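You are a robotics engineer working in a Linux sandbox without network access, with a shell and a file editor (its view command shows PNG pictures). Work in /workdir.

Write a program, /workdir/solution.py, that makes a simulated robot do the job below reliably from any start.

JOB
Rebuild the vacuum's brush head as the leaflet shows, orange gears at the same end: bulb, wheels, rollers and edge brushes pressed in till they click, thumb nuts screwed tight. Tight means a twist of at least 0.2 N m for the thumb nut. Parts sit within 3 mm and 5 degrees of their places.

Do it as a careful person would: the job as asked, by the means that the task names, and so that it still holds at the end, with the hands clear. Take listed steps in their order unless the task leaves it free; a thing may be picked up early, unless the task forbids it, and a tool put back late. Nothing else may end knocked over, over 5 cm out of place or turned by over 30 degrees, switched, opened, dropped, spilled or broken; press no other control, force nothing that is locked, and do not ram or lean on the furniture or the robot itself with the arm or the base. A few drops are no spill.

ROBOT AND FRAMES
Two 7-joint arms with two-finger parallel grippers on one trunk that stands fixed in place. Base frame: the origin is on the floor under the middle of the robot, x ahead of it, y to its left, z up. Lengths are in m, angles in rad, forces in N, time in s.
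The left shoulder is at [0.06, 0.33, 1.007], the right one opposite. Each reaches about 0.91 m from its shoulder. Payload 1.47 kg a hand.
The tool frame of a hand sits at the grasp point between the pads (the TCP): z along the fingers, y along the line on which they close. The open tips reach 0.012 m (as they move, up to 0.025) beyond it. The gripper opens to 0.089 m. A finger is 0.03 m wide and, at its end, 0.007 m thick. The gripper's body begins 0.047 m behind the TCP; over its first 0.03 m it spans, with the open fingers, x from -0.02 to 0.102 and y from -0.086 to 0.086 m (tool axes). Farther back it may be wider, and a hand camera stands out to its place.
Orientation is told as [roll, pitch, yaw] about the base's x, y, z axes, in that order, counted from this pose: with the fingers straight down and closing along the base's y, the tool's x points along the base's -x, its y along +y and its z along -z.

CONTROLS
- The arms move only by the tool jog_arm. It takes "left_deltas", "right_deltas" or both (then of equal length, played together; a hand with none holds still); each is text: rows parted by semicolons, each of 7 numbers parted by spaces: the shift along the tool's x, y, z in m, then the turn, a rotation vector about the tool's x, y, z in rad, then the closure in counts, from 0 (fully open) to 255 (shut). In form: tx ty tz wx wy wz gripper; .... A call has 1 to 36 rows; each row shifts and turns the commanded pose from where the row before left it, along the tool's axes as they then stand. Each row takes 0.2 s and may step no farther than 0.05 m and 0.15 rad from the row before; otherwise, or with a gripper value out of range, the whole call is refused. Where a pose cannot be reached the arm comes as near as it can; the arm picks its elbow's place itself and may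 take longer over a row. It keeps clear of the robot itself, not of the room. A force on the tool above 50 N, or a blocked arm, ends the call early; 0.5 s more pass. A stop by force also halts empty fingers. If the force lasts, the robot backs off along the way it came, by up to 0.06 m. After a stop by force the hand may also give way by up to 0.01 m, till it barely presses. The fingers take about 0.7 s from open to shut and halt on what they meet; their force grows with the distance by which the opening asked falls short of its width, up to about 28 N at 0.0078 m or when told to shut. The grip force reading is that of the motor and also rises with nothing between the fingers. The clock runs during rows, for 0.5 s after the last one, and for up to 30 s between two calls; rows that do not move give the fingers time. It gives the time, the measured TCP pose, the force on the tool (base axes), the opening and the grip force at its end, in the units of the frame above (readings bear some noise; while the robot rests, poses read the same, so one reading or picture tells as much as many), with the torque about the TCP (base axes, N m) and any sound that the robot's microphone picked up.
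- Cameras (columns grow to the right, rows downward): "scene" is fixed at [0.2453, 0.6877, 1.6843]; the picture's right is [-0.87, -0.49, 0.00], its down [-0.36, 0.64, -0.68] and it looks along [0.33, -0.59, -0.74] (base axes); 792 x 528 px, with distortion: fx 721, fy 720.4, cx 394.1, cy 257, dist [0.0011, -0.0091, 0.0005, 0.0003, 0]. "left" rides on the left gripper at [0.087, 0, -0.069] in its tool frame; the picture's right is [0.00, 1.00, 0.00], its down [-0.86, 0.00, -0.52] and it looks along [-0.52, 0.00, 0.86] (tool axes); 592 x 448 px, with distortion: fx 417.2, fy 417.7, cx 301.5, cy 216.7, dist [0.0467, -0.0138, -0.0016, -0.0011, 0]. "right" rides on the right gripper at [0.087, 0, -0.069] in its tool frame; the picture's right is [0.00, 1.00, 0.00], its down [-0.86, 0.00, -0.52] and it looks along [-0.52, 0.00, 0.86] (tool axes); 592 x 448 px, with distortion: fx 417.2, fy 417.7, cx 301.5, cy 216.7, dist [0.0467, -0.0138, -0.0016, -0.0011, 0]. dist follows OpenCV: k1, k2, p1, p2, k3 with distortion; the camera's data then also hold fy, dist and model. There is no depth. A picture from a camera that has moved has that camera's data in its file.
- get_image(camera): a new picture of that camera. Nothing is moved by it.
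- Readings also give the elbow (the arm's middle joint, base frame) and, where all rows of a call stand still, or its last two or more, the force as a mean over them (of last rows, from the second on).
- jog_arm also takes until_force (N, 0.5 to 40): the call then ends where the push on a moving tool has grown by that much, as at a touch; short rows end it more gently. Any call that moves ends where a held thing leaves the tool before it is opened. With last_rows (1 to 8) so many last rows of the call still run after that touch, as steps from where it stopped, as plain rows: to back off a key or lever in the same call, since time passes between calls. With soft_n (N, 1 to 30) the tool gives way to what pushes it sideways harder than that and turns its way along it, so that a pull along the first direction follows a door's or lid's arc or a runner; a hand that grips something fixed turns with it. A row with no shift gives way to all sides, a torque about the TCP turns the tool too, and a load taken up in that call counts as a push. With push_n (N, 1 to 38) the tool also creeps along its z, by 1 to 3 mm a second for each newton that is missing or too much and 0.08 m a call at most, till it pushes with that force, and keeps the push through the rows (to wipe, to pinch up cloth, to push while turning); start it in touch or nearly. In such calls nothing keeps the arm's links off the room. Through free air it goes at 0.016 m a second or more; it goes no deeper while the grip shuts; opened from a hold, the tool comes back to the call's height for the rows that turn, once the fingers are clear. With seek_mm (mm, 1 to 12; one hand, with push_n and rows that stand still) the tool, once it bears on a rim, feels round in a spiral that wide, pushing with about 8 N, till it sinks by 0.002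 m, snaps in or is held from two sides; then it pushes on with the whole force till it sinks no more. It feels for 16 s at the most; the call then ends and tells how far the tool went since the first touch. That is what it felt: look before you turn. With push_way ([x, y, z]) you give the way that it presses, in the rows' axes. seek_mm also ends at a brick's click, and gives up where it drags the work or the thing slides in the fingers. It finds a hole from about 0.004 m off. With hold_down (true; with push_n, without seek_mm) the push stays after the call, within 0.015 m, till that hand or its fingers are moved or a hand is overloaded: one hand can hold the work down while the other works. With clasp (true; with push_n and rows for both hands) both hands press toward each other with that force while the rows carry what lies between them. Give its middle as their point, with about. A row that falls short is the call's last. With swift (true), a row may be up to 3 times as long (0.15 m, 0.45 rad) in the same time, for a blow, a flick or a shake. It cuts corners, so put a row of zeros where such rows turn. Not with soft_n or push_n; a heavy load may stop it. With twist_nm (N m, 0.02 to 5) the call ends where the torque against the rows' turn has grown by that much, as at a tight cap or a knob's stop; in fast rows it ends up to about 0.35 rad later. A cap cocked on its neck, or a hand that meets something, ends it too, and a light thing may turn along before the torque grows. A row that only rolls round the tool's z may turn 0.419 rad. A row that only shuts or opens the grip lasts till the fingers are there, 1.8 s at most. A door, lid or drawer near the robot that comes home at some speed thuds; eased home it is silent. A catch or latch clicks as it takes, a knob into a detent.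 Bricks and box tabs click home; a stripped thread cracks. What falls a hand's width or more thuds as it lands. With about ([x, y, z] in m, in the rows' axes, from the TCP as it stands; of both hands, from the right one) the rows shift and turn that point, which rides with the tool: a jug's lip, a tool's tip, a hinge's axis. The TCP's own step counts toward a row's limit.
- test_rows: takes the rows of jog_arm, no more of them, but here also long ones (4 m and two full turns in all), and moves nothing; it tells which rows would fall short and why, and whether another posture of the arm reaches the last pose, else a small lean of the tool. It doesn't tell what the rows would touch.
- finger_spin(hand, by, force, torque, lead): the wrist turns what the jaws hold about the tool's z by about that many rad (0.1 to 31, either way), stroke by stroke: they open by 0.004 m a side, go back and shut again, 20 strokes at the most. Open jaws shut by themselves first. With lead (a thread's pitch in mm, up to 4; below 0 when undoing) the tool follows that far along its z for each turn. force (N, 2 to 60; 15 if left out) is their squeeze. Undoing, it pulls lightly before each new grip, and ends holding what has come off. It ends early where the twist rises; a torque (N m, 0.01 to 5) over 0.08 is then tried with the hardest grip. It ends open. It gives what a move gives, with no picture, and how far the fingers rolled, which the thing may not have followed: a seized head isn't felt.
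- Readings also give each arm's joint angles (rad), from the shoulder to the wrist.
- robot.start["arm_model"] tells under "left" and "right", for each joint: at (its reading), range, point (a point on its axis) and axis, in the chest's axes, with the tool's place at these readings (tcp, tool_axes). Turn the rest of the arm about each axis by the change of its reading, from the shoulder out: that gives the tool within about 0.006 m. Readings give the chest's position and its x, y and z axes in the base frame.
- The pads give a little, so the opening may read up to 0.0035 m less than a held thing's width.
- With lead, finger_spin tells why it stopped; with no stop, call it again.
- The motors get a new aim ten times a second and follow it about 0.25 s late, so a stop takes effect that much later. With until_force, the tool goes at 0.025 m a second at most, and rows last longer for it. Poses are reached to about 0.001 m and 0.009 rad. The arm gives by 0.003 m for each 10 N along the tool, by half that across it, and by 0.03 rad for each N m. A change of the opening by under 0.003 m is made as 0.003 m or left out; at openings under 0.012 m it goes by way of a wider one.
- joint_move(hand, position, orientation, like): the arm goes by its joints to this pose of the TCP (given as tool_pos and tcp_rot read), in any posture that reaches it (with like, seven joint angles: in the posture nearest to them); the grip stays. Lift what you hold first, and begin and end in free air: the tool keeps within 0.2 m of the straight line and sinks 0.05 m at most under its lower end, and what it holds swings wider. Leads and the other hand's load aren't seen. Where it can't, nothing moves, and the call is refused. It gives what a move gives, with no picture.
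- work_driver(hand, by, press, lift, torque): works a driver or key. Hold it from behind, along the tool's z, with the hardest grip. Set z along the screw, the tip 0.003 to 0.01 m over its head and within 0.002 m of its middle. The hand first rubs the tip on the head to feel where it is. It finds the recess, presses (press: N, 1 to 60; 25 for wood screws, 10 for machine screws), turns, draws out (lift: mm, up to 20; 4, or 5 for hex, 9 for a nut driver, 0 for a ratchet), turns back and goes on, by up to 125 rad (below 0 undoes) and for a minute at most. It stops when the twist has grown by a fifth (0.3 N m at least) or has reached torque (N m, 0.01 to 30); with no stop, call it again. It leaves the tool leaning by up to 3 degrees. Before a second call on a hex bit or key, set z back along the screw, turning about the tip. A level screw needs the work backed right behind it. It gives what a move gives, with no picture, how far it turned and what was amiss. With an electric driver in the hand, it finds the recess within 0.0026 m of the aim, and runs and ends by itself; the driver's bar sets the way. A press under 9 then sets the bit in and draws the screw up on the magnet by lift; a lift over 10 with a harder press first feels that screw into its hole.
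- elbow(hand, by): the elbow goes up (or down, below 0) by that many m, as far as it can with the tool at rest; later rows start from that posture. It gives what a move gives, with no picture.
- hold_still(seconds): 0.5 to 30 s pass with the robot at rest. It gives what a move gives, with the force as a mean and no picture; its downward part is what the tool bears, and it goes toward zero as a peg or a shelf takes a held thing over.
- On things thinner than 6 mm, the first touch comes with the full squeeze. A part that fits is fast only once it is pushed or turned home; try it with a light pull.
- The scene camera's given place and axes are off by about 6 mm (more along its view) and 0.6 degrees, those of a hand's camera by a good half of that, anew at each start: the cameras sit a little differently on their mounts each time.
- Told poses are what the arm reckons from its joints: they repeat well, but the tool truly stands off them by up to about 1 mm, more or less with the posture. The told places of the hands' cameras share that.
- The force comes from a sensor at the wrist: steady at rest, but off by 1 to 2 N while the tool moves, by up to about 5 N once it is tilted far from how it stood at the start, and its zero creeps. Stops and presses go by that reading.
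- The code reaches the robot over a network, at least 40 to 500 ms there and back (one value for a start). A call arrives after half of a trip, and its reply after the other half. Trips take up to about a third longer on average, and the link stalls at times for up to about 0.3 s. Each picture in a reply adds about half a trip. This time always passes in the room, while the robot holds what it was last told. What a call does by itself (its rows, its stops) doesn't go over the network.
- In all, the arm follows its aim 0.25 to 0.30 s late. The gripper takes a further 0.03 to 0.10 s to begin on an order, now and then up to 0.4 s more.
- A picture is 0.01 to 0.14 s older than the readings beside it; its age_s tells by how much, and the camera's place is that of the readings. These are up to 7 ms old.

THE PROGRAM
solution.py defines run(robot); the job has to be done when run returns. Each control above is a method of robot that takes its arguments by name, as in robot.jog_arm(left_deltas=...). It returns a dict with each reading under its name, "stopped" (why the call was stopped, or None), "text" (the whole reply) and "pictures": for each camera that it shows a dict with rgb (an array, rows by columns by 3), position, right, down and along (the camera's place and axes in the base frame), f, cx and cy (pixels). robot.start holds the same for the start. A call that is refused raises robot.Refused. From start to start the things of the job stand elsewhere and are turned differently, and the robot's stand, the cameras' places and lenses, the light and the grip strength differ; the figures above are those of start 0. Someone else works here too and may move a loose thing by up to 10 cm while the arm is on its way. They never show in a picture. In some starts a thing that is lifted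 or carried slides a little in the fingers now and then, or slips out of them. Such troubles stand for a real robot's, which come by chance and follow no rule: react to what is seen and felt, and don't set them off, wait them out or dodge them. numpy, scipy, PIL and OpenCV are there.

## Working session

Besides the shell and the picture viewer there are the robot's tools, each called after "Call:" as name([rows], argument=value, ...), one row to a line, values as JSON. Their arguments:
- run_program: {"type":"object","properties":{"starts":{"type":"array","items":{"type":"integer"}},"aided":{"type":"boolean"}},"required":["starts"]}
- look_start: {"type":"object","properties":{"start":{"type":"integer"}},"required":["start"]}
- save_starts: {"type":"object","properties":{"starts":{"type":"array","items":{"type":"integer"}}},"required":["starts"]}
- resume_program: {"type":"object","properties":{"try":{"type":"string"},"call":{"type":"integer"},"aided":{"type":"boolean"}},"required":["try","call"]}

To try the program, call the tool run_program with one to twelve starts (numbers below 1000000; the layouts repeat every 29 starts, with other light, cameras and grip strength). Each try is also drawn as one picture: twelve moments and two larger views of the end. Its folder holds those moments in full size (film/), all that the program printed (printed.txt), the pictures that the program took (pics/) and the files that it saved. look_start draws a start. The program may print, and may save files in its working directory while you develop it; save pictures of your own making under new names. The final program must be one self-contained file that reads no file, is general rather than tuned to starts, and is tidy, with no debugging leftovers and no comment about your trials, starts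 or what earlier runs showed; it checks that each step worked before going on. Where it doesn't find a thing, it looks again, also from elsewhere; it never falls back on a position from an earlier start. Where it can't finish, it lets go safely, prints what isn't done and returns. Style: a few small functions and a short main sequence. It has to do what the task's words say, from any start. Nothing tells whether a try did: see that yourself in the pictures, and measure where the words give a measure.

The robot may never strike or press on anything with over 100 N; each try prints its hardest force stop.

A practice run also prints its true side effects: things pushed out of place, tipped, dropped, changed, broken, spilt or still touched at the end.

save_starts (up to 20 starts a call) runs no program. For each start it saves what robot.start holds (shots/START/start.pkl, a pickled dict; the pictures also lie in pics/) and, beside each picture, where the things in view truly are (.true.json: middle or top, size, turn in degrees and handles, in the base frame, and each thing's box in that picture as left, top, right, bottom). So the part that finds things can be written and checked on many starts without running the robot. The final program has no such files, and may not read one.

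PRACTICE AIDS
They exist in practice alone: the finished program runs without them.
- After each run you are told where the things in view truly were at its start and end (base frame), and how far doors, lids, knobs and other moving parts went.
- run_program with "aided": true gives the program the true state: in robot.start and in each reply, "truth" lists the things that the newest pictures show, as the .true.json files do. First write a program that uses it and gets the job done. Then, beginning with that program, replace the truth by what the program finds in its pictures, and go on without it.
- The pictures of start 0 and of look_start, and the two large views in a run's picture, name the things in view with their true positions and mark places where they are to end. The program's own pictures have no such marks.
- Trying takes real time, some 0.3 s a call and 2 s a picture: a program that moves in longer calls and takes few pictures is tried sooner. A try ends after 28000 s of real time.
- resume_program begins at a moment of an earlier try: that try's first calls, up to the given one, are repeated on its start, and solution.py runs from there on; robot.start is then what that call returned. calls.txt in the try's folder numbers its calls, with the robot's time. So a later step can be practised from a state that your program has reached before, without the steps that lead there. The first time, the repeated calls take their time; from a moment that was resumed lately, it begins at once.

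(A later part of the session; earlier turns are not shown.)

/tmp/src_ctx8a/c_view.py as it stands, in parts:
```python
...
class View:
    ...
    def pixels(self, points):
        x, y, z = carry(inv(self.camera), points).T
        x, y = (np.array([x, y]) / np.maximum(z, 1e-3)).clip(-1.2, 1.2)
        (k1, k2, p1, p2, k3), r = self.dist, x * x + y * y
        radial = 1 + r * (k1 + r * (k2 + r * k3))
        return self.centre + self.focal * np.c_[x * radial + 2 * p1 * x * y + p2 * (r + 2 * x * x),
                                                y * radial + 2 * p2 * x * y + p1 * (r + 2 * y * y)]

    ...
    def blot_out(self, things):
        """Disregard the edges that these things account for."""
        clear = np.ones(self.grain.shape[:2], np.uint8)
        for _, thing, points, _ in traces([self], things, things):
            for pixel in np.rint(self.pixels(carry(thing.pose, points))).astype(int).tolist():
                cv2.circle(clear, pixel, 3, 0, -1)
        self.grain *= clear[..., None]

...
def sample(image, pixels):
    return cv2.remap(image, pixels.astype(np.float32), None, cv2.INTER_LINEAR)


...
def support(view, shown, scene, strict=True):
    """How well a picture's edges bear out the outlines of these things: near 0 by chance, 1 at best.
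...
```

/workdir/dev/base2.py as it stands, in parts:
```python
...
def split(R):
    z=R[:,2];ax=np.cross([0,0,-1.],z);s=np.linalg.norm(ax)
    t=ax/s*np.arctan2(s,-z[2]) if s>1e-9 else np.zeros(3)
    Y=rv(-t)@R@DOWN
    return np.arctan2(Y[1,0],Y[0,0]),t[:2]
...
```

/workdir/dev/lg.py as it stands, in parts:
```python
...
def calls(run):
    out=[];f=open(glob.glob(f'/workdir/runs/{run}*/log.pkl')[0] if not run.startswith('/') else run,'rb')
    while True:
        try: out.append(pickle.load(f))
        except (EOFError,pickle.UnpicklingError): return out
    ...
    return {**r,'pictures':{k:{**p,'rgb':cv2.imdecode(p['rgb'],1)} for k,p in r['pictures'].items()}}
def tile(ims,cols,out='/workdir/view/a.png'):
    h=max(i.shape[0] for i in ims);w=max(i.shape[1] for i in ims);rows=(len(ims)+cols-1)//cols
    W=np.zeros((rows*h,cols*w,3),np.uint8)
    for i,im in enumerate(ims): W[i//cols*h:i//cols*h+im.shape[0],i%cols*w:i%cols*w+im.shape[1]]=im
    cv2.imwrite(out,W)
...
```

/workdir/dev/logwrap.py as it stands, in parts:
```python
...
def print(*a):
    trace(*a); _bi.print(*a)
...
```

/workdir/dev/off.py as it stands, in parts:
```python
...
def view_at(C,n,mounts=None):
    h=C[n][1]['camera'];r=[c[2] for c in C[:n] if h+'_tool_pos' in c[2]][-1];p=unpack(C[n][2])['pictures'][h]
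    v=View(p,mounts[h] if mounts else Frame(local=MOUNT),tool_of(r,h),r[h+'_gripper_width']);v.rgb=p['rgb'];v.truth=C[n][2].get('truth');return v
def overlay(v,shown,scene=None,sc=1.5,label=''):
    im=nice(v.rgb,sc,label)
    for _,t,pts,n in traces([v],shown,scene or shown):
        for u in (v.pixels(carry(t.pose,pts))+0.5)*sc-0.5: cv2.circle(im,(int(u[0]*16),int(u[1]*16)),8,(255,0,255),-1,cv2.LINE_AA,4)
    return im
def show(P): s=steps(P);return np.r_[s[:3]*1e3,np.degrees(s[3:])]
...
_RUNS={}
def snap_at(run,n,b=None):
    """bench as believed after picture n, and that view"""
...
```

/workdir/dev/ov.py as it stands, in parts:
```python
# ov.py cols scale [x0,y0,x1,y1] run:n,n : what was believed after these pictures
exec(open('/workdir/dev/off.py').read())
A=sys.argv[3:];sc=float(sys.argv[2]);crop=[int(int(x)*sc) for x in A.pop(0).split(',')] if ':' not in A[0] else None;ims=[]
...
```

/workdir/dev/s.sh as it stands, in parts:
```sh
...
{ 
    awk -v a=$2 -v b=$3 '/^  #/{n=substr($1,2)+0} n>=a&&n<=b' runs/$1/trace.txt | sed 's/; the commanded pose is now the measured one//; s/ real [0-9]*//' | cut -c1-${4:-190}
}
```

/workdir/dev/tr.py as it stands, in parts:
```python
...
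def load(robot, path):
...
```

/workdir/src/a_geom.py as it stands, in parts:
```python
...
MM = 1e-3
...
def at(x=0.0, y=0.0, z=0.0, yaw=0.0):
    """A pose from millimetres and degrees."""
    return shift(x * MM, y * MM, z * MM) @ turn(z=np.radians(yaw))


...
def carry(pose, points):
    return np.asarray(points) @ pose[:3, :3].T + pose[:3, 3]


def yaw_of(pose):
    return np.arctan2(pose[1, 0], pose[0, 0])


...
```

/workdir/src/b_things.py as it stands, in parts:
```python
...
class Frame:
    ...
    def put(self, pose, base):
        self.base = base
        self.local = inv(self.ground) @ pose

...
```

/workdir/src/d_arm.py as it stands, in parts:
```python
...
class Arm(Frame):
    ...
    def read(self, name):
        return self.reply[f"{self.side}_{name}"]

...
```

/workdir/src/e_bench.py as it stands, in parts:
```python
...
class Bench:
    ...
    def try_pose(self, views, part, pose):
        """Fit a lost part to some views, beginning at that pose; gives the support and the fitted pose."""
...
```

```bash
cd /workdir; for r in 101 102 103 104; do echo == $r; awk '/^--- state .* brush roll/{p=1} /^--- state .* rear wheel/{p=0} p' runs/018_start$r/trace.txt | sed 's/; the commanded pose.*//; s/ real [0-9]*//' | cut -c1-170 | grep -v "slide "; done
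```

```text
== 101
--- state 227 brush roll
    next_move === brush roll left (0, 34.5, -6, (0, 0, 0)) grasp [0.0, 0.0, 18.0, 0.0, 0.0, 180.0] open [0.05 0.04] 
  #228 t610 jog_a L  [631.0, 515.9, 120.4] [-0.1, 0.0, 179.4] F [0.0, -0.2, -0.7] T [0.01, 0.01, 0.01] w60.4 f0   
  #229 pic left 
    match drive tray span 0.012 -> 0.65 [630.5, 430.1, -0.2, -0.0, -0.1, -90.6]
    match brush roll span 0.012 -> 0.80 [-85.0, 1.0, 27.5, 0.0, -0.0, 90.1]
    locate brush roll local [-85.0, 1.0, 27.5, 0.0, -0.0, 90.1] true [-0.4, 0.9, 0.8] yaw 0.0 tilt 11
  #230 t612 jog_a L  [632.2, 514.8, 80.0] [-0.1, 0.1, 179.4] F [-0.2, -0.1, -0.6] T [0.01, -0.04, 0.01] w50.4 f0   
  #231 t614 jog_a L {'until_force': 5} [632.4, 515.1, 45.6] [-0.1, 0.0, 179.4] F [-0.1, 0.0, -0.5] T [-0.03, 0.0, 0.0] w50.4 f0   
  #232 t616 jog_a L  [632.3, 515.1, 45.7] [-0.1, 0.1, 179.4] F [0.0, -0.1, -0.6] T [-0.01, 0.06, 0.01] w35.2 f28   
  #233 t618 jog_a L  [631.8, 515.3, 70.3] [0.0, 0.0, 179.4] F [-0.3, -0.1, -1.8] T [0.01, -0.05, 0.01] w35.2 f28   
  #234 t621 jog_a L  [542.2, 61.4, 133.3] [-0.2, 0.5, 89.7] F [0.2, 0.1, -2.1] T [-0.02, 0.02, 0.02] w35.2 f27 q3 0.83  
  #235 pic left 
    held brush roll true [0.7, 1.9, 0.2] yaw -90.0 tilt 11
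    match shell span 0.012 -> 0.62 [575.3, 61.1, -0.4, -0.0, 0.0, -90.3]
  #236 t625 jog_a L  [542.3, 61.1, 71.8] [0.1, 0.0, 89.8] F [-0.2, -0.1, -2.2] T [0.01, -0.03, 0.0] w35.2 f28 q3 0.75  
  #237 pic left 
    held brush roll true [0.7, 2.0, 0.7] yaw -90.0 tilt 11
  #238 t626 jog_a L  [543.5, 61.7, 67.5] [0.1, 0.1, 89.8] F [-0.2, 0.0, -1.9] T [-0.03, -0.03, 0.0] w35.2 f28 q3 0.74  
  #239 t628 jog_a L {'until_force': 4} [543.6, 61.2, 56.4] [0.1, 0.1, 89.8] F [-0.6, 0.1, -0.4] T [-0.04, -0.04, 0.0] w35.2 f27 q3 0.73 row 8 (left hand): FORCE
    lower brush roll HIGH -0.8
  #240 t629 jog_a L  [543.6, 61.2, 56.4] [0.1, 0.1, 89.8] F [-0.2, 0.0, -0.5] T [0.0, -0.02, 0.01] w39.6 f0 q3 0.73  
  #241 t631 jog_a L  [542.9, 61.1, 82.4] [0.1, 0.1, 89.8] F [-0.1, -0.2, -0.5] T [0.02, -0.03, 0.0] w39.6 f0 q3 0.76  
  #242 t633 jog_a L  [541.7, 61.4, 131.7] [0.1, 0.1, 130.0] F [-0.3, -0.1, -0.3] T [-0.02, -0.04, 0.0] w59.6 f0 q3 0.67  
  #243 pic left 
    match shell span 0.012 -> 0.58 [575.4, 61.2, -0.3, -0.0, 0.2, -90.1]
    match brush roll span 0.012 -> 0.61 [-4.3, 0.8, 0.0, -0.0, -0.0, -0.1, 'SEAT']
  #244 t639 jog_a L  [542.6, 61.5, 132.0] [0.1, -0.3, 49.5] F [0.2, -0.4, -0.3] T [0.02, 0.0, 0.01] w59.6 f0 q3 0.92  
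  #245 pic left 
    match shell span 0.012 -> 0.66 [575.4, 61.3, -0.4, 0.0, 0.2, -90.2]
    match brush roll span 0.012 -> 0.62 [-2.7, 0.9, -0.2, -0.0, 0.0, 0.0, 'SEAT']
    inspect brush roll true [1.5, 1.7, 0.4] yaw -90.0 tilt 11
== 102
--- state 185 brush roll
    next_move === brush roll left (0, 34.5, -6, (0, 0, 0)) grasp [0.0, 0.0, 18.0, 0.0, 0.0, 180.0] open [0.05 0.04] 
  #186 t446 jog_a L  [629.4, 447.4, 119.5] [0.0, 0.1, 179.7] F [0.2, 0.2, -0.5] T [-0.04, 0.04, 0.0] w59.9 f0   
  #187 pic left 
    match drive tray span 0.012 -> 0.65 [629.3, 363.6, -0.7, 0.0, -0.0, -90.1]
    match brush roll span 0.012 -> 0.79 [-85.0, 0.5, 27.6, 0.0, -0.0, 90.0]
    locate brush roll local [-85.0, 0.5, 27.6, 0.0, -0.0, 90.0] true [0.0, -0.6, 1.1] yaw 0.0 tilt 11
  #188 t450 jog_a L  [629.8, 448.7, 80.2] [0.0, 0.1, 179.7] F [0.2, 0.1, -0.5] T [-0.01, 0.04, 0.01] w50.7 f0   
  #189 t452 jog_a L {'until_force': 5} [630.3, 448.3, 44.8] [0.1, 0.0, -179.8] F [0.2, 0.2, -0.5] T [-0.02, 0.03, 0.02] w50.7 f0   
  #190 t453 jog_a L  [630.3, 448.4, 45.0] [0.1, 0.1, -179.9] F [0.5, 0.4, -0.2] T [-0.03, -0.02, -0.01] w35.2 f28   
  #191 t455 jog_a L  [630.0, 448.6, 69.8] [0.1, 0.0, -179.8] F [0.4, 0.1, -1.7] T [-0.02, 0.06, 0.01] w35.2 f27   
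  #192 t459 jog_a L  [543.0, 58.5, 132.3] [-0.1, 0.1, 90.5] F [0.4, 0.1, -1.6] T [-0.02, 0.06, 0.01] w35.2 f27   
  #193 pic left 
    held brush roll true [-0.0, 0.2, 0.8] yaw -90.0 tilt 11
    match shell span 0.012 -> 0.59 [576.1, 59.4, -0.4, 0.0, -0.0, -89.5]
  #194 t462 jog_a L  [542.8, 59.2, 70.6] [-0.2, 0.1, 90.6] F [0.5, -0.1, -1.4] T [0.0, 0.08, 0.01] w35.2 f28   
  #195 pic left 
    held brush roll true [-0.9, 0.5, 0.5] yaw -90.0 tilt 11
  #196 t463 jog_a L  [543.3, 59.9, 66.7] [-0.1, 0.1, 90.6] F [0.5, 0.4, -1.7] T [-0.06, 0.08, 0.01] w35.2 f28   
  #197 t466 jog_a L {'until_force': 4} [543.9, 58.6, 55.8] [-0.1, 0.1, 90.6] F [0.3, 0.1, -0.2] T [-0.02, 0.07, -0.01] w35.2 f27  row 8 (left hand): FORCE
    lower brush roll HIGH -1.1
  #198 t467 jog_a L  [543.8, 59.7, 55.8] [-0.1, 0.1, 90.6] F [0.3, 0.4, -0.8] T [-0.07, 0.04, 0.0] w39.6 f0   
  #199 t469 jog_a L  [543.6, 59.4, 81.9] [-0.2, 0.2, 90.6] F [0.4, 0.4, -0.3] T [-0.05, 0.06, 0.01] w39.6 f0   
  #200 t471 jog_a L  [543.1, 59.3, 131.5] [0.1, -0.1, 130.5] F [0.4, 0.4, -0.1] T [-0.07, 0.06, 0.01] w60.3 f0   
  #201 pic left 
    match shell span 0.012 -> 0.55 [576.2, 59.8, -0.4, -0.0, 0.1, -89.2]
    match brush roll span 0.012 -> 0.61 [-4.0, 0.5, 0.1, 0.0, 0.0, -0.2, 'SEAT']
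  #202 t476 jog_a L  [543.2, 59.1, 131.7] [0.2, -0.3, 50.5] F [1.0, 0.1, 0.2] T [-0.03, 0.12, 0.01] w60.3 f0 q3 0.42  
  #203 pic left 
    match shell span 0.012 -> 0.64 [576.6, 59.0, 0.3, 0.1, 0.2, -89.2]
    match brush roll span 0.012 -> 0.61 [-4.7, 0.7, -0.0, -0.0, -0.1, -0.1, 'SEAT']
  #204 t482 jog_a L  [542.9, 58.3, 132.3] [0.2, -0.3, 90.9] F [0.4, 0.3, -0.4] T [-0.06, 0.06, 0.01] w60.3 f0   
  #205 pic left 
    match shell span 0.012 -> 0.66 [576.5, 59.6, -0.7, 0.2, 0.1, -89.4]
    match brush roll span 0.012 -> 0.63 [1.1, 0.7, -0.1, -0.0, 0.1, -0.0, 'SEAT']
    inspect brush roll true [0.6, -0.1, 0.7] yaw -90.0 tilt 11
== 103
--- state 201 brush roll
    next_move === brush roll left (0, 34.5, -6, (0, 0, 0)) grasp [0.0, 0.0, 18.0, 0.0, 0.0, 180.0] open [0.05 0.04] 
  #202 t576 jog_a L  [627.3, 510.7, 120.2] [-0.1, -0.2, -178.8] F [-0.1, 0.2, -0.5] T [-0.03, -0.03, 0.01] w60.0 f0   
  #203 pic left 
    match drive tray span 0.012 -> 0.59 [632.4, 426.8, -0.6, -0.0, -0.3, -89.5]
    match brush roll span 0.012 -> 0.79 [-85.0, -0.5, 27.6, -0.0, 0.0, 90.3]
    locate brush roll local [-85.0, -0.5, 27.6, -0.0, 0.0, 90.3] true [-1.1, 0.1, 1.3] yaw 0.0 tilt 11
  #204 t580 jog_a L  [630.4, 511.7, 79.9] [0.2, 0.1, -178.9] F [-0.3, 0.0, -0.5] T [0.02, -0.07, 0.01] w50.7 f0   
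  #205 t582 jog_a L {'until_force': 5} [630.5, 511.9, 44.8] [0.2, 0.1, -179.4] F [-0.3, 0.0, -0.5] T [0.02, -0.05, 0.02] w50.7 f0   
  #206 t584 jog_a L  [630.2, 511.8, 44.6] [0.2, 0.0, -179.4] F [-0.4, -0.1, -0.3] T [0.02, 0.0, 0.0] w35.1 f28   
  #207 t586 jog_a L  [629.8, 511.9, 69.5] [0.2, 0.0, -179.4] F [-0.2, -0.1, -1.9] T [0.03, -0.04, 0.0] w35.1 f28   
  #208 t590 jog_a L  [544.3, 62.6, 132.3] [0.1, -0.1, 89.7] F [-0.3, -0.2, -1.7] T [0.03, -0.07, 0.01] w35.1 f28   
  #209 pic left 
    held brush roll true [-0.3, 1.2, 0.6] yaw -90.0 tilt 11
    match shell span 0.012 -> 0.59 [576.4, 61.8, -0.1, -0.1, -0.1, -90.3]
  #210 t594 jog_a L  [544.2, 62.7, 69.7] [0.0, 0.1, 89.8] F [-0.2, 0.0, -1.1] T [0.0, -0.04, 0.01] w35.1 f28   
  #211 pic left 
    held brush roll true [-0.2, 1.2, 1.2] yaw -90.0 tilt 11
  #212 t596 jog_a L  [543.5, 63.6, 66.5] [0.1, 0.1, 89.8] F [-0.5, 0.2, -1.6] T [-0.03, -0.08, 0.0] w35.1 f28   
  #213 t598 jog_a L {'until_force': 4} [544.1, 62.9, 55.4] [0.1, 0.1, 89.7] F [-0.4, -0.2, -0.1] T [0.02, -0.05, -0.04] w35.1 f28  row 8 (left hand): FORCE
    lower brush roll HIGH -1.0
  #214 t600 jog_a L  [544.1, 62.9, 55.4] [0.1, 0.1, 89.7] F [-0.3, -0.2, -0.3] T [0.05, -0.06, 0.02] w39.6 f0   
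  #215 t602 jog_a L  [543.9, 63.7, 81.8] [0.1, 0.1, 89.8] F [-0.4, 0.0, -0.4] T [0.02, -0.08, 0.02] w39.6 f0   
  #216 t604 jog_a L  [542.9, 61.9, 131.5] [-0.1, 0.1, 129.9] F [-0.4, 0.1, -0.4] T [-0.02, -0.08, 0.01] w60.3 f0   
  #217 pic left 
    match shell span 0.012 -> 0.59 [576.6, 60.7, 0.2, 0.0, 0.1, -90.1]
    match brush roll span 0.012 -> 0.63 [-5.9, 0.7, -0.0, -0.0, 0.1, 0.1, 'SEAT']
  #218 t611 jog_a L  [543.5, 60.5, 132.4] [-0.2, -0.1, 49.9] F [-0.5, 0.4, -0.3] T [-0.05, -0.09, 0.01] w60.3 f0 q3 0.42  
  #219 pic left 
    match shell span 0.012 -> 0.64 [576.3, 61.2, -0.5, -0.0, 0.1, -90.1]
    match brush roll span 0.012 -> 0.61 [-4.7, 0.8, -0.1, -0.0, -0.0, 0.0, 'SEAT']
  #220 t617 jog_a L  [542.8, 61.7, 131.8] [-0.1, -0.1, 89.9] F [-0.2, -0.1, -0.1] T [0.02, -0.04, 0.01] w60.3 f0   
  #221 pic left 
    match shell span 0.012 -> 0.65 [576.6, 61.3, 0.4, -0.0, -0.1, -90.2]
    match brush roll span 0.012 -> 0.64 [0.3, 0.8, -0.1, 0.0, 0.1, 0.1, 'SEAT']
    inspect brush roll true [0.4, 1.6, -0.4] yaw -90.0 tilt 11
== 104
--- state 336 brush roll
    next_move === brush roll left (0, 34.5, -6, (0, 0, 0)) grasp [0.0, 0.0, 18.0, 0.0, 0.0, 180.0] open [0.05 0.04] 
  #337 t1097 jog_a L  [629.5, 445.9, 120.4] [0.0, -0.2, 179.8] F [2.0, -0.8, -0.4] T [0.13, 0.34, 0.02] w60.0 f0   
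  #338 pic left 
    match drive tray span 0.012 -> 0.55 [631.5, 362.3, -1.3, -0.0, 0.0, -91.4]
    match brush roll span 0.012 -> 0.79 [-84.9, -1.8, 27.6, -0.0, 0.0, 90.1]
    locate brush roll local [-84.9, -1.8, 27.6, -0.0, 0.0, 90.1] true [-1.7, 0.7, 1.8] yaw -1.0 tilt 11
  #339 t1101 jog_a L  [631.6, 446.6, 78.9] [0.1, -0.3, 178.7] F [2.1, -0.8, -0.5] T [0.12, 0.35, 0.02] w50.8 f0   
  #340 t1103 jog_a L {'until_force': 5} [632.5, 446.9, 44.2] [0.1, -0.2, 178.8] F [2.0, -0.7, -0.6] T [0.11, 0.33, 0.02] w50.8 f0   
  #341 t1105 jog_a L  [632.0, 447.1, 44.7] [0.0, -0.1, 178.8] F [2.0, -1.0, 0.0] T [0.12, 0.55, 0.05] w35.2 f28   
  #342 t1107 jog_a L  [632.0, 447.1, 70.3] [0.0, -0.2, 178.8] F [2.2, -0.7, -2.1] T [0.11, 0.37, 0.01] w35.2 f28   
  #343 t1111 jog_a L  [537.4, 57.8, 130.7] [0.1, 0.0, 87.5] F [2.1, -0.8, -2.0] T [0.12, 0.35, 0.02] w35.2 f28   
  #344 pic left 
    held brush roll true [0.6, 1.0, 1.8] yaw -92.0 tilt 11
    match shell span 0.012 -> 0.59 [569.7, 57.5, -1.6, 0.0, 0.0, -93.0]
  #345 t1115 jog_a L  [537.5, 59.5, 69.5] [-0.1, 0.1, 87.1] F [2.0, -0.8, -1.8] T [0.13, 0.33, 0.02] w35.2 f28   
  #346 pic left 
    held brush roll true [-0.5, 0.3, 1.0] yaw -93.0 tilt 11
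  #347 t1117 jog_a L  [536.9, 59.4, 65.9] [-0.1, 0.0, 87.1] F [2.2, -0.8, -2.0] T [0.11, 0.37, 0.03] w35.2 f28   
  #348 t1119 jog_a L {'until_force': 4} [537.2, 59.4, 55.4] [-0.1, -0.1, 87.2] F [1.9, -0.7, -0.4] T [0.2, 0.4, 0.06] w35.2 f28  row 8 (left hand): FORCE
    lower brush roll HIGH -0.4
  #349 t1120 jog_a L  [536.1, 59.7, 55.5] [-0.1, -0.1, 87.2] F [2.4, -0.7, -0.5] T [0.1, 0.39, 0.02] w39.6 f0   
  #350 t1123 jog_a L  [535.9, 60.0, 80.5] [0.0, -0.1, 87.2] F [2.2, -0.7, -0.6] T [0.11, 0.36, 0.02] w39.6 f0   
  #351 t1126 jog_a L  [537.0, 59.5, 129.8] [0.1, 0.0, 127.0] F [2.4, -0.9, -0.7] T [0.13, 0.39, 0.03] w60.4 f0   
  #352 pic left 
    match shell span 0.012 -> 0.59 [570.0, 56.3, -0.9, 0.1, 0.1, -93.1]
    match brush roll span 0.012 -> 0.65 [-5.7, 0.1, -0.1, 0.0, 0.1, -0.3, 'SEAT']
  #353 t1132 jog_a L  [537.0, 58.1, 131.0] [0.0, -0.1, 46.7] F [2.7, -1.0, -0.5] T [0.15, 0.44, 0.01] w60.4 f0 q3 0.43  
  #354 pic left 
    match shell span 0.012 -> 0.59 [570.2, 58.1, -0.7, 0.1, -0.1, -92.9]
    match brush roll span 0.012 -> 0.68 [-2.9, 0.1, -0.0, -0.0, -0.0, -0.4, 'SEAT']
    inspect brush roll true [-0.1, 0.2, 0.7] yaw -93.0 tilt 11
```

```bash
cd /workdir; for r in 101 102 103 104; do python3 - 018_start$r <<'E'
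exec(open('/workdir/dev/off.py').read())
C=calls(f'/workdir/runs/{sys.argv[1]}/log.pkl');out=[]
for n,c in enumerate(C):
    T={t['name']:t for t in (c[2].get('truth') or [])} if c[0]=='get_image' else {}
    r=[t for k,t in T.items() if 'roll' in k and 'roller' not in k];s=[t for k,t in T.items() if 'shell' in k]
    if r and s and abs(r[0]['centre'][2]-0.789)<0.004 and np.linalg.norm((r[0]['centre']-s[0]['centre'])[:2])<0.05:
        k=np.round((r[0]['centre']-s[0]['centre'])*1e3).tolist()
        if not out or out[-1][1]!=k: out.append((n,k,s[0]['yaw']))
print(sys.argv[1],out[:5])
E
done
cat > /tmp/v3.py <<'E'
exec(open('/workdir/dev/off.py').read())
ims=[]
for run,n in [('018_start102',201),('018_start102',203),('018_start102',205)]:
    b,v=snap_at(run,n);p=b.parts[7];p.put(p.seat.pose,b.shell)
    ims.append(overlay(v,[p],b.known,1.1))
cv2.imwrite('/workdir/view/a.png',np.hstack(ims)[...,::-1])
E
OMP_NUM_THREADS=1 python3 /tmp/v3.py && echo ok
```

```text
okTraceback (most recent call last):
  File "<stdin>", line 6, in <module>
TypeError: unsupported operand type(s) for -: 'list' and 'list'
Traceback (most recent call last):
  File "<stdin>", line 6, in <module>
TypeError: unsupported operand type(s) for -: 'list' and 'list'
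Traceback (most recent call last):
  File "<stdin>", line 6, in <module>
TypeError: unsupported operand type(s) for -: 'list' and 'list'
Traceback (most recent call last):
  File "<stdin>", line 6, in <module>
TypeError: unsupported operand type(s) for -: 'list' and 'list'
```

```bash
cd /workdir; for r in 101 102 103 104; do python3 - 018_start$r <<'E'
exec(open('/workdir/dev/off.py').read())
C=calls(f'/workdir/runs/{sys.argv[1]}/log.pkl');out=[]
for n,c in enumerate(C):
    T={t['name']:t for t in (c[2].get('truth') or [])} if c[0]=='get_image' else {}
    r=[np.array(t['centre']) for k,t in T.items() if 'roll' in k and 'roller' not in k];s=[t for k,t in T.items() if 'shell' in k]
    if r and s and abs(r[0][2]-0.789)<0.004 and np.linalg.norm((r[0]-s[0]['centre'])[:2])<0.05:
        k=np.round((r[0]-s[0]['centre'])*1e3).tolist()
        if not out or out[-1][1]!=k: out.append((n,k,s[0]['yaw']))
print(sys.argv[1],out[:5])
E
done
```

```text
018_start101 [(243, [-32.0, 1.0, 9.0], -90.0), (287, [-32.0, 2.0, 9.0], -91.0), (304, [-32.0, 1.0, 9.0], -91.0), (321, [-32.0, 2.0, 9.0], -91.0), (338, [-32.0, 1.0, 9.0], -91.0)]
018_start102 [(201, [-32.0, 0.0, 9.0], -90.0)]
018_start103 [(217, [-32.0, 2.0, 9.0], -90.0), (246, [-32.0, 1.0, 9.0], -91.0), (269, [-32.0, 2.0, 9.0], -90.0), (279, [-32.0, 1.0, 9.0], -89.0), (320, [-32.0, 0.0, 9.0], -89.0)]
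018_start104 [(352, [-33.0, 2.0, 9.0], -92.0), (377, [-33.0, 3.0, 9.0], -92.0), (393, [-32.0, 3.0, 9.0], -92.0), (400, [-33.0, 2.0, 9.0], -92.0), (410, [-33.0, 1.0, 9.0], -90.0)]
```

View /workdir/view/a.png

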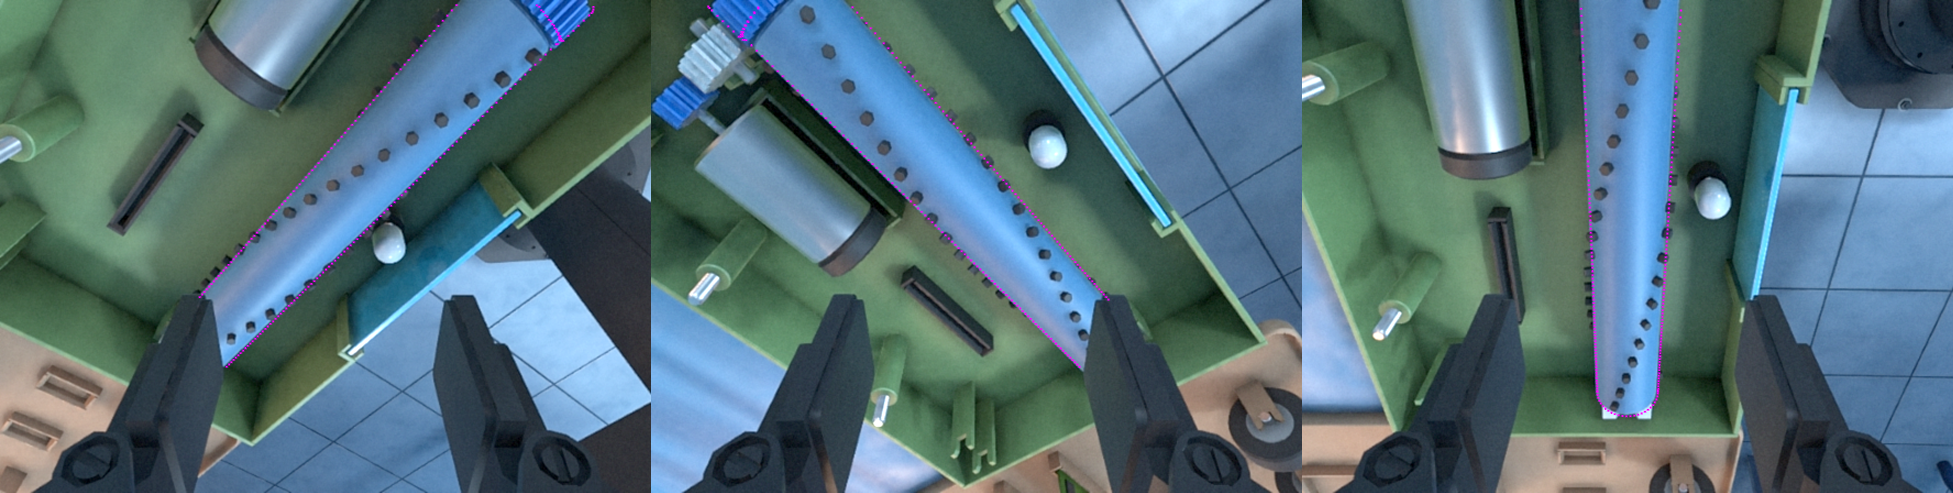

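```bash
cd /workdir; cp -r src /tmp/src_ctx9a; cat dev/ed.py; cat /tmp/p4.py; cat /tmp/dry.py; python3 - <<'E'
import pickle
D=pickle.load(open('/workdir/dev/drops.pkl','rb'));print(len(D),D[0] if not isinstance(D,dict) else list(D.items())[0])
E
ls /tmp/*.py | tr '\n' ' '
```

```text
def sub(p,*pairs):
    s=open(p).read()
    for a,b in pairs:
        assert s.count(a)==1,(p,a,s.count(a)); s=s.replace(a,b)
    open(p,'w').write(s)
def between(p,a,b,new):
    s=open(p).read();i=s.index(a);j=s.index(b,i+1) if b else len(s);open(p,'w').write(s[:i]+new+s[j:])
exec(open('/tmp/p1.py').read().split("if __name__")[0])
def case(i):
    d=D[i];b,v=snap_at(d['run'],d['pics'][-1]);part=b.parts[d['k']];part.loose=False
    for q in b.parts[:d['k']]:
        if q not in b.known: b.known.append(q)
        q.put(q.seat.pose,q.seat.base);q.loose=False
    part.put(max((o[i][1]@s for s in part.alike),key=lambda q:q[2,2]-abs(q[2,1])),b.table);part.put(part.pose,b.floor_at(part)[0])
    b.known=[q for q in b.known if q not in b.parts or gap(part.shape,part.pose,[q])>-0.001]+[part]
    return b,part
if __name__=='__main__' and len(sys.argv)>1:
  b,part=case(int(sys.argv[1]));print(show(part.pose),b.edge,show(b.shell.pose))
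  source=Frame(part.base,part.local);yaws=[at(yaw=y) for y in range(0,360,45)]
  meetings=[Frame(b.table,shift(b.edge+.08,0,.2)@y) for y in yaws]
  k=0
  for most,grip,hold in holds_between(part,source,meetings[0],part.odd_grips,ANY_TILT):
    for arm in b.arms:
        take=best_stance(b,arm,part,source,hold,grip.width*MM)
        if take:
            res=[]
            for site in meetings:
                give=best_stance(b,arm,part,site,hold,grip.width*MM)
                if not give: res.append('-');continue
                plan=Plan(arm,grip,take[1]@hold,source,site,give[1]@inv(take[1]),(take[2],give[2]))
                res.append('OK' if relay(b,part,plan) else 'g')
            print(arm.side,tuple(grip),lean(source.pose@take[1]@hold),'%.2f'%most,res,flush=True);k+=1
    if k>24: break
# dry run of install() on a kinematic stub, to catch plain errors
exec(open('/tmp/p4.py').read().split("if __name__=='__main__' and")[0])
class Stub:
    class Refused(Exception): pass
    def __init__(s,b,part,pic): s.b,s.part,s.pic=b,part,pic;s.P={a.side:a.home for a in b.arms};s.w={'left':.089,'right':.089};s.heard=''
    def reply(s,**k):
        r=dict(stopped=None,**k)
        for h,P in s.P.items():
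            r.update({h+'_tool_pos':P[:3,3],h+'_tcp_rot':Rotation.from_matrix((P@DOWN)[:3,:3]).as_euler('xyz'),h+'_gripper_width':s.w[h],h+'_joint angles':[0]*7,h+'_wrist_force':[0,0,10]})
        return r
    def jog_arm(s,**k):
        h='left' if 'left_deltas' in k else 'right';rows=k[h+'_deltas'].split(';');assert len(rows)<=36
        for row in rows:
            v=np.array(row.split(),float);assert np.linalg.norm(v[:3])<=.05 and np.linalg.norm(v[3:6])<=.15,v;s.P[h]=s.P[h]@shift(*v[:3])@turn(*v[3:6])
        s.w[h]=max(.089*(1-v[6]/255),WIDTH[0] if v[6]==255 else 0)
        print('   jog',h,len(rows),show(s.P[h])[:3]-[0,0,750],lean(s.P[h]),v[6],{a:b for a,b in k.items() if 'deltas' not in a and a!='push_way'})
        return s.reply(heard='snap' if k.get('push_n',0)>20 else '')
    def joint_move(s,hand,position,orientation,like):
        s.P[hand]=shift(*position)@turn(*Rotation.from_euler('xyz',orientation).as_rotvec())@DOWN;print('   JOINT',hand,np.round(position,3),np.round(like,2));return s.reply()
    def get_image(s,camera): print('   pic',camera);return dict(pictures={camera:s.pic})
    def finger_spin(s,**k): return {**s.reply(),'stopped':'torque asked','fingers rolled':30}
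WIDTH=[0];_th=take_hold
def take_hold(part,plan): WIDTH[0]=plan.grip.width*MM;print('TAKE',tell(b,part,plan));return _th(part,plan)
Bench.follow=lambda *a:True;Bench.confirm=lambda *a,**k:True;Bench.spot=lambda *a:True
def _hunt(s,p): print('HUNT');s.known.append(p);p.put(max(p.pose@p.alike,key=lambda q:q[2,2]-abs(q[2,1])),s.floor_at(p)[0])
Bench.hunt=_hunt
_ci=Bench.close_in
Bench.close_in=lambda s,v,p,pose,c:(_ci(s,v,p,pose,c),pose)[1]
for c in map(int,sys.argv[1:]):
    b,part=case(c);C=_RUNS[D[c]['run']][0];pic=list(unpack(C[D[c]['pics'][0]][2])['pictures'].values())[0];pic['rgb']=pic['rgb']*0+100
    r=Stub(b,part,pic)
    for a in b.arms: a.robot=r;a.note(r.reply());a.aim=a.pose
    print('=====',c,part.name);print('RESULT',install(b,part))
38 {'run': '019_start121', 'k': 11, 'name': 'thumb nut', 'f': 0.28, 'rel': [579.1, -303.7, 875.8, -0.1, 0.0, -59.5], 'pics': [90, 92, 94, 96], 'true': {'name': 'thumb nut', 'centre': [0.473, 0.188, 0.006], 'size': [0.026, 0.025, 0.013], 'yaw': -71.0, 'tilt': 0, 'foot_top_z': [0.0, 0.013]}, 'state': 88}
/tmp/c1.py /tmp/dry.py /tmp/e1.py /tmp/e2.py /tmp/e3.py /tmp/e4.py /tmp/g1.py /tmp/h1.py /tmp/h2.py /tmp/h3.py /tmp/h4.py /tmp/h5.py /tmp/h6.py /tmp/mk.py /tmp/n1.py /tmp/n2.py /tmp/p1.py /tmp/p2.py /tmp/p3.py /tmp/p4.py /tmp/p5.py /tmp/p6.py /tmp/r1.py /tmp/t1.py /tmp/t10.py /tmp/t11.py /tmp/t12.py /tmp/t13.py /tmp/t14.py /tmp/t15.py /tmp/t16.py /tmp/t17.py /tmp/t2.py /tmp/t3.py /tmp/t4.py /tmp/t5.py /tmp/t6.py /tmp/t7.py /tmp/t8.py /tmp/t8b.py /tmp/t9.py /tmp/v1.py /tmp/v2.py /tmp/v3.py /tmp/z.py 
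```

```bash
cd /workdir; head -12 /tmp/p1.py; cat > /tmp/q1.py <<'E'
exec(open('/tmp/p1.py').read().split("if __name__")[0])
for i,d in enumerate(D):
    if d['name'] in('brush roll','motor') and i in o:
        P=o[i][1];print(i,d['name'],d['f'],'true',d['true']['centre'],d['true']['yaw'],'score %.2f'%o[i][0],'found',show(P)[:3],'axis yaw %.0f'%np.degrees(yaw_of(P)),'released yaw',d['rel'][-1])
E
python3 /tmp/q1.py
```

```text
# planner on the hunted drops, following each plan to the seat
exec(open('/workdir/dev/off.py').read())
D=pickle.load(open('/workdir/dev/drops.pkl','rb'));o={}
for r in '121','137': o.update(pickle.load(open(f'/tmp/h1_{r}.pkl','rb')))
def lean(P): return round(np.degrees(np.linalg.norm(lean_of(P))))
def tell(b,part,p):
    kind='SEAT' if p.site is part.seat else 'AIR' if in_air(p.site) else ('STAND' if p.site.pose[2,2]>.9 else 'LAY')+str(np.round(p.site.pose[:2,3],2))
    return '%s %s %s%s lean %d>%d open %d'%(kind,p.arm.side[0],'XYZ'[p.grip.axis],p.grip[1:],lean(p.source.pose@p.grasp),lean(p.site.pose@p.placed@p.grasp),p.openings[0]*1e3-p.grip.width)
def chain(b,part):
    out=[]
    for _ in range(4):
        t0=time.time()
11 motor 0.59 true [0.744, 0.216, 0.768] 0.0 score 0.48 found [733.47 216.4  769.23] axis yaw -1 released yaw -89.8
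13 brush roll 0.82 true [0.575, 0.11, 0.788] -42.0 score 0.46 found [583.42 103.55 787.48] axis yaw -41 released yaw -73.6
21 motor 0.23 true [0.725, 0.246, 0.778] -95.0 score 0.38 found [725.67 256.47 777.49] axis yaw -95 released yaw -90.1
23 brush roll 0.1 true [0.623, 0.431, 0.772] -2.0 score 0.48 found [633.34 430.72 772.31] axis yaw -2 released yaw -9.1
32 motor 0.46 true [0.93, 0.248, 0.768] -96.0 score 0.11 found [671.27 237.02 811.75] axis yaw 103 released yaw -89.7
34 brush roll 0.76 true [0.538, 0.121, 0.8] -56.0 score 0.22 found [640.41 201.92 841.98] axis yaw -173 released yaw -65.8
```

```bash
cd /workdir; cat /tmp/h1.py | head -30; cat > /tmp/q2.py <<'E'
exec(open('/tmp/p1.py').read().split("if __name__")[0])
for i in (11,13,21,23):
    d=D[i];b,_=snap_at(d['run'],d['pics'][-1]);part=b.parts[d['k']]
    if part in b.known: b.known.remove(part)
    C=_RUNS[d['run']][0];views=[view_at(C,n,{a.side:a.mount for a in b.arms}) for n in d['pics']]
    for v in views: v.blot_out(b.known)
    print(i,d['name'],d['true']['centre'],d['true']['yaw'],len(views))
    for yaw in 0,180:
        print('  ',yaw,[ '%.2f %s'%(s,show(p)[:2].round(0)) for s,p in [b.try_pose(views[:3],part,o[i][1]@at(x,yaw=yaw)) for x in (-11,-6,0,6,11)]])
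    P=o[i][1]@at(-10)
    for x in (-103,-90,90,103): print('     hue',x,[sample(v.hues,v.pixels(carry(P,[[x*MM,0,0]]))[None])[0,0].round(2).tolist() for v in views])
E
OMP_NUM_THREADS=1 python3 /tmp/q2.py
```

```text
exec(open('/workdir/dev/off.py').read())
D=pickle.load(open('/workdir/dev/drops.pkl','rb'))
ROLLS={'lens':(0,180),'squeegee':(0,180),'thumb nut':(0,180),'circuit board':(0,180)}
for n in 'idler gear','motor','brush roll','rear wheel','front roller': ROLLS[n]=range(0,360,10)
def attitudes(part,step):
    same=np.array([(at(yaw=y)@turn(x=np.radians(r)))[:3,:3] for y in part.turns for r in ROLLS.get(part.name,(0,))]);kept=[]
    for roll,pitch in itertools.product(np.arange(0,2*np.pi,step),np.linspace(-np.pi/2,np.pi/2,2*int(np.pi/2/step+1)+1)):
        pose=turn(y=pitch)@turn(x=roll)
        if np.ptp(part.shape.skin@pose[2,:3])<0.09 and all((same@pose[2,:3]@o[2,:3]).max()<np.cos(0.7*step) for o in kept): kept.append(pose)
    return kept
def hunt(b,views,part,point,span=0.13):
    t0=time.time();r=part.shape.radius;cell=max(r/9,0.003);step=2*cell/r
    others=[o for o in b.others(part) if o in b.parts]
    def allowed(P):
        ok=P[:,2]>TABLE
        for o in others:
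            Q=carry(inv(o.pose),P);near=((Q>o.shape.skin.min(0)-.005)&(Q<o.shape.skin.max(0)+.005)).all(1)
            if near.any(): ok[near]&=o.shape.distance(Q[near])>0.004
        return ok
    A=attitudes(part,step);poses=[p for a in A for p in swept(shift(*point)@a,np.pi,step)[1:]]
    part.put(shift(*point),b.table)
    C=search(views,part,[part],poses,(span,span,0.036),cell,14,allowed);t1=time.time();R=[]
    scene=b.others(part)+[part]
    for c in C:
        near=[nudge(c,np.r_[0,0,0,w]) for w in np.array(list(itertools.product((0,-1,1),repeat=3)))*step*0.4]
        part.put(search(views,part,[part],near,(1.3*cell,)*3,cell/2,1)[0],b.table)
        for _ in range(2): fit(views,[part],scene,{part:(3,3,3,6,6,6)})
        S=[support(v,[part],scene) for v in views];R.append((np.mean(np.sort(S)[1:])*allowed(part.pose[None,:3,3])[0],part.pose,S))
    k=int(np.argmax([r[0] for r in R]));part.put(R[k][1],b.table)
    return R,k,(len(A),len(poses),round(t1-t0),round(time.time()-t1))
11 motor [0.744, 0.216, 0.768] 0.0 4
   0 ['0.11 [723. 216.]', '0.15 [726. 216.]', '0.42 [734. 216.]', '-0.00 [740. 215.]', '0.12 [744. 215.]']
   180 ['-0.03 [722. 216.]', '-0.04 [727. 216.]', '0.15 [733. 216.]', '0.16 [739. 216.]', '0.16 [744. 215.]']
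     hue -103 [[0.27000001072883606, -0.36000001430511475], [0.25999999046325684, -0.3700000047683716], [0.23999999463558197, -0.3199999928474426], [0.2800000011920929, -0.44999998807907104]]
     hue -90 [[0.25999999046325684, -0.36000001430511475], [0.27000001072883606, -0.3700000047683716], [0.23000000417232513, -0.3199999928474426], [0.28999999165534973, -0.4399999976158142]]
     hue 90 [[0.28999999165534973, -0.3700000047683716], [0.3199999928474426, -0.4300000071525574], [0.3100000023841858, -0.4000000059604645], [0.3199999928474426, -0.44999998807907104]]
     hue 103 [[0.0, 0.0], [0.30000001192092896, -0.4399999976158142], [0.30000001192092896, -0.4000000059604645], [0.30000001192092896, -0.44999998807907104]]
13 brush roll [0.575, 0.11, 0.788] -42.0 4
   0 ['0.27 [575. 111.]', '0.08 [579. 107.]', '0.43 [584. 104.]', '0.09 [588.  99.]', '0.14 [592.  96.]']
   180 ['0.28 [576. 110.]', '0.15 [578. 109.]', '0.15 [583. 104.]', '0.08 [588. 100.]', '0.16 [591.  97.]']
     hue -103 [[0.3499999940395355, -0.5099999904632568], [0.3100000023841858, -0.4300000071525574], [0.36000001430511475, -0.5600000023841858], [0.33000001311302185, -0.41999998688697815]]
     hue -90 [[0.36000001430511475, -0.5199999809265137], [0.3199999928474426, -0.4399999976158142], [0.3700000047683716, -0.550000011920929], [0.3400000035762787, -0.41999998688697815]]
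     hue 90 [[0.3799999952316284, -0.5299999713897705], [0.36000001430511475, -0.49000000953674316], [0.4000000059604645, -0.5699999928474426], [0.30000001192092896, -0.36000001430511475]]
     hue 103 [[0.0, 0.0], [0.7300000190734863, -0.949999988079071], [0.7200000286102295, -1.0499999523162842], [0.6700000166893005, -0.8700000047683716]]
21 motor [0.725, 0.246, 0.778] -95.0 4
   0 ['0.08 [727. 268.]', '0.15 [726. 263.]', '0.39 [726. 256.]', '0.15 [726. 252.]', '0.09 [725. 246.]']
   180 ['-0.04 [727. 268.]', '0.02 [726. 261.]', '0.16 [726. 257.]', '0.20 [725. 250.]', '0.17 [725. 245.]']
     hue -103 [[-0.10000000149011612, 0.14000000059604645], [-0.07999999821186066, 0.14000000059604645], [-0.11999999731779099, 0.14000000059604645], [0.0, 0.0]]
     hue -90 [[-0.12999999523162842, 0.1599999964237213], [-0.10000000149011612, 0.1599999964237213], [-0.10999999940395355, 0.12999999523162842], [0.0, 0.0]]
     hue 90 [[0.36000001430511475, -0.5199999809265137], [0.3199999928474426, -0.5099999904632568], [0.33000001311302185, -0.4699999988079071], [0.33000001311302185, -0.5]]
     hue 103 [[0.3499999940395355, -0.5199999809265137], [0.28999999165534973, -0.4399999976158142], [0.3400000035762787, -0.47999998927116394], [0.3199999928474426, -0.4699999988079071]]
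23 brush roll [0.623, 0.431, 0.772] -2.0 4
   0 ['0.49 [622. 431.]', '0.14 [627. 431.]', '0.49 [634. 431.]', '0.13 [639. 430.]', '0.13 [643. 430.]']
   180 ['0.38 [623. 431.]', '0.26 [626. 431.]', '0.15 [633. 431.]', '0.07 [639. 430.]', '0.13 [644. 430.]']
     hue -103 [[0.3499999940395355, -0.49000000953674316], [0.3100000023841858, -0.4399999976158142], [0.3700000047683716, -0.5299999713897705], [0.3199999928474426, -0.4300000071525574]]
     hue -90 [[0.3499999940395355, -0.49000000953674316], [0.3100000023841858, -0.4300000071525574], [0.3700000047683716, -0.5400000214576721], [0.3199999928474426, -0.4399999976158142]]
     hue 90 [[0.38999998569488525, -0.49000000953674316], [0.36000001430511475, -0.44999998807907104], [0.38999998569488525, -0.550000011920929], [0.3499999940395355, -0.3799999952316284]]
     hue 103 [[0.7099999785423279, -0.9800000190734863], [0.6700000166893005, -0.7599999904632568], [0.7699999809265137, -1.1699999570846558], [0.6700000166893005, -0.5600000023841858]]
```

```bash
cd /workdir; cat > /tmp/q3.py <<'E'
exec(open('/tmp/p1.py').read().split("if __name__")[0])
rows=[]
for i in (13,23):
    d=D[i];b,_=snap_at(d['run'],d['pics'][-1]);part=b.parts[d['k']]
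    if part in b.known: b.known.remove(part)
    C=_RUNS[d['run']][0];views=[view_at(C,n,{a.side:a.mount for a in b.arms}) for n in d['pics']]
    for x in (-11,0):
        s,p=b.try_pose(views[:3],part,o[i][1]@at(x));print(i,x,[round(support(v,[part],b.known+[part]),2) for v in views])
        if x: rows.append(np.hstack([overlay(v,[part],b.known+[part],1.1) for v in views[:3]]))
cv2.imwrite('/workdir/view/a.png',np.vstack(rows))
E
OMP_NUM_THREADS=1 python3 /tmp/q3.py && echo ok
```

```text
13 -11 [np.float64(0.49), np.float64(0.31), np.float64(0.31), np.float64(0.29)]
13 0 [np.float64(0.16), np.float64(0.5), np.float64(0.46), np.float64(0.34)]
23 -11 [np.float64(0.25), np.float64(0.56), np.float64(0.44), np.float64(0.36)]
23 0 [np.float64(0.39), np.float64(0.49), np.float64(0.45), np.float64(0.43)]
ok
```

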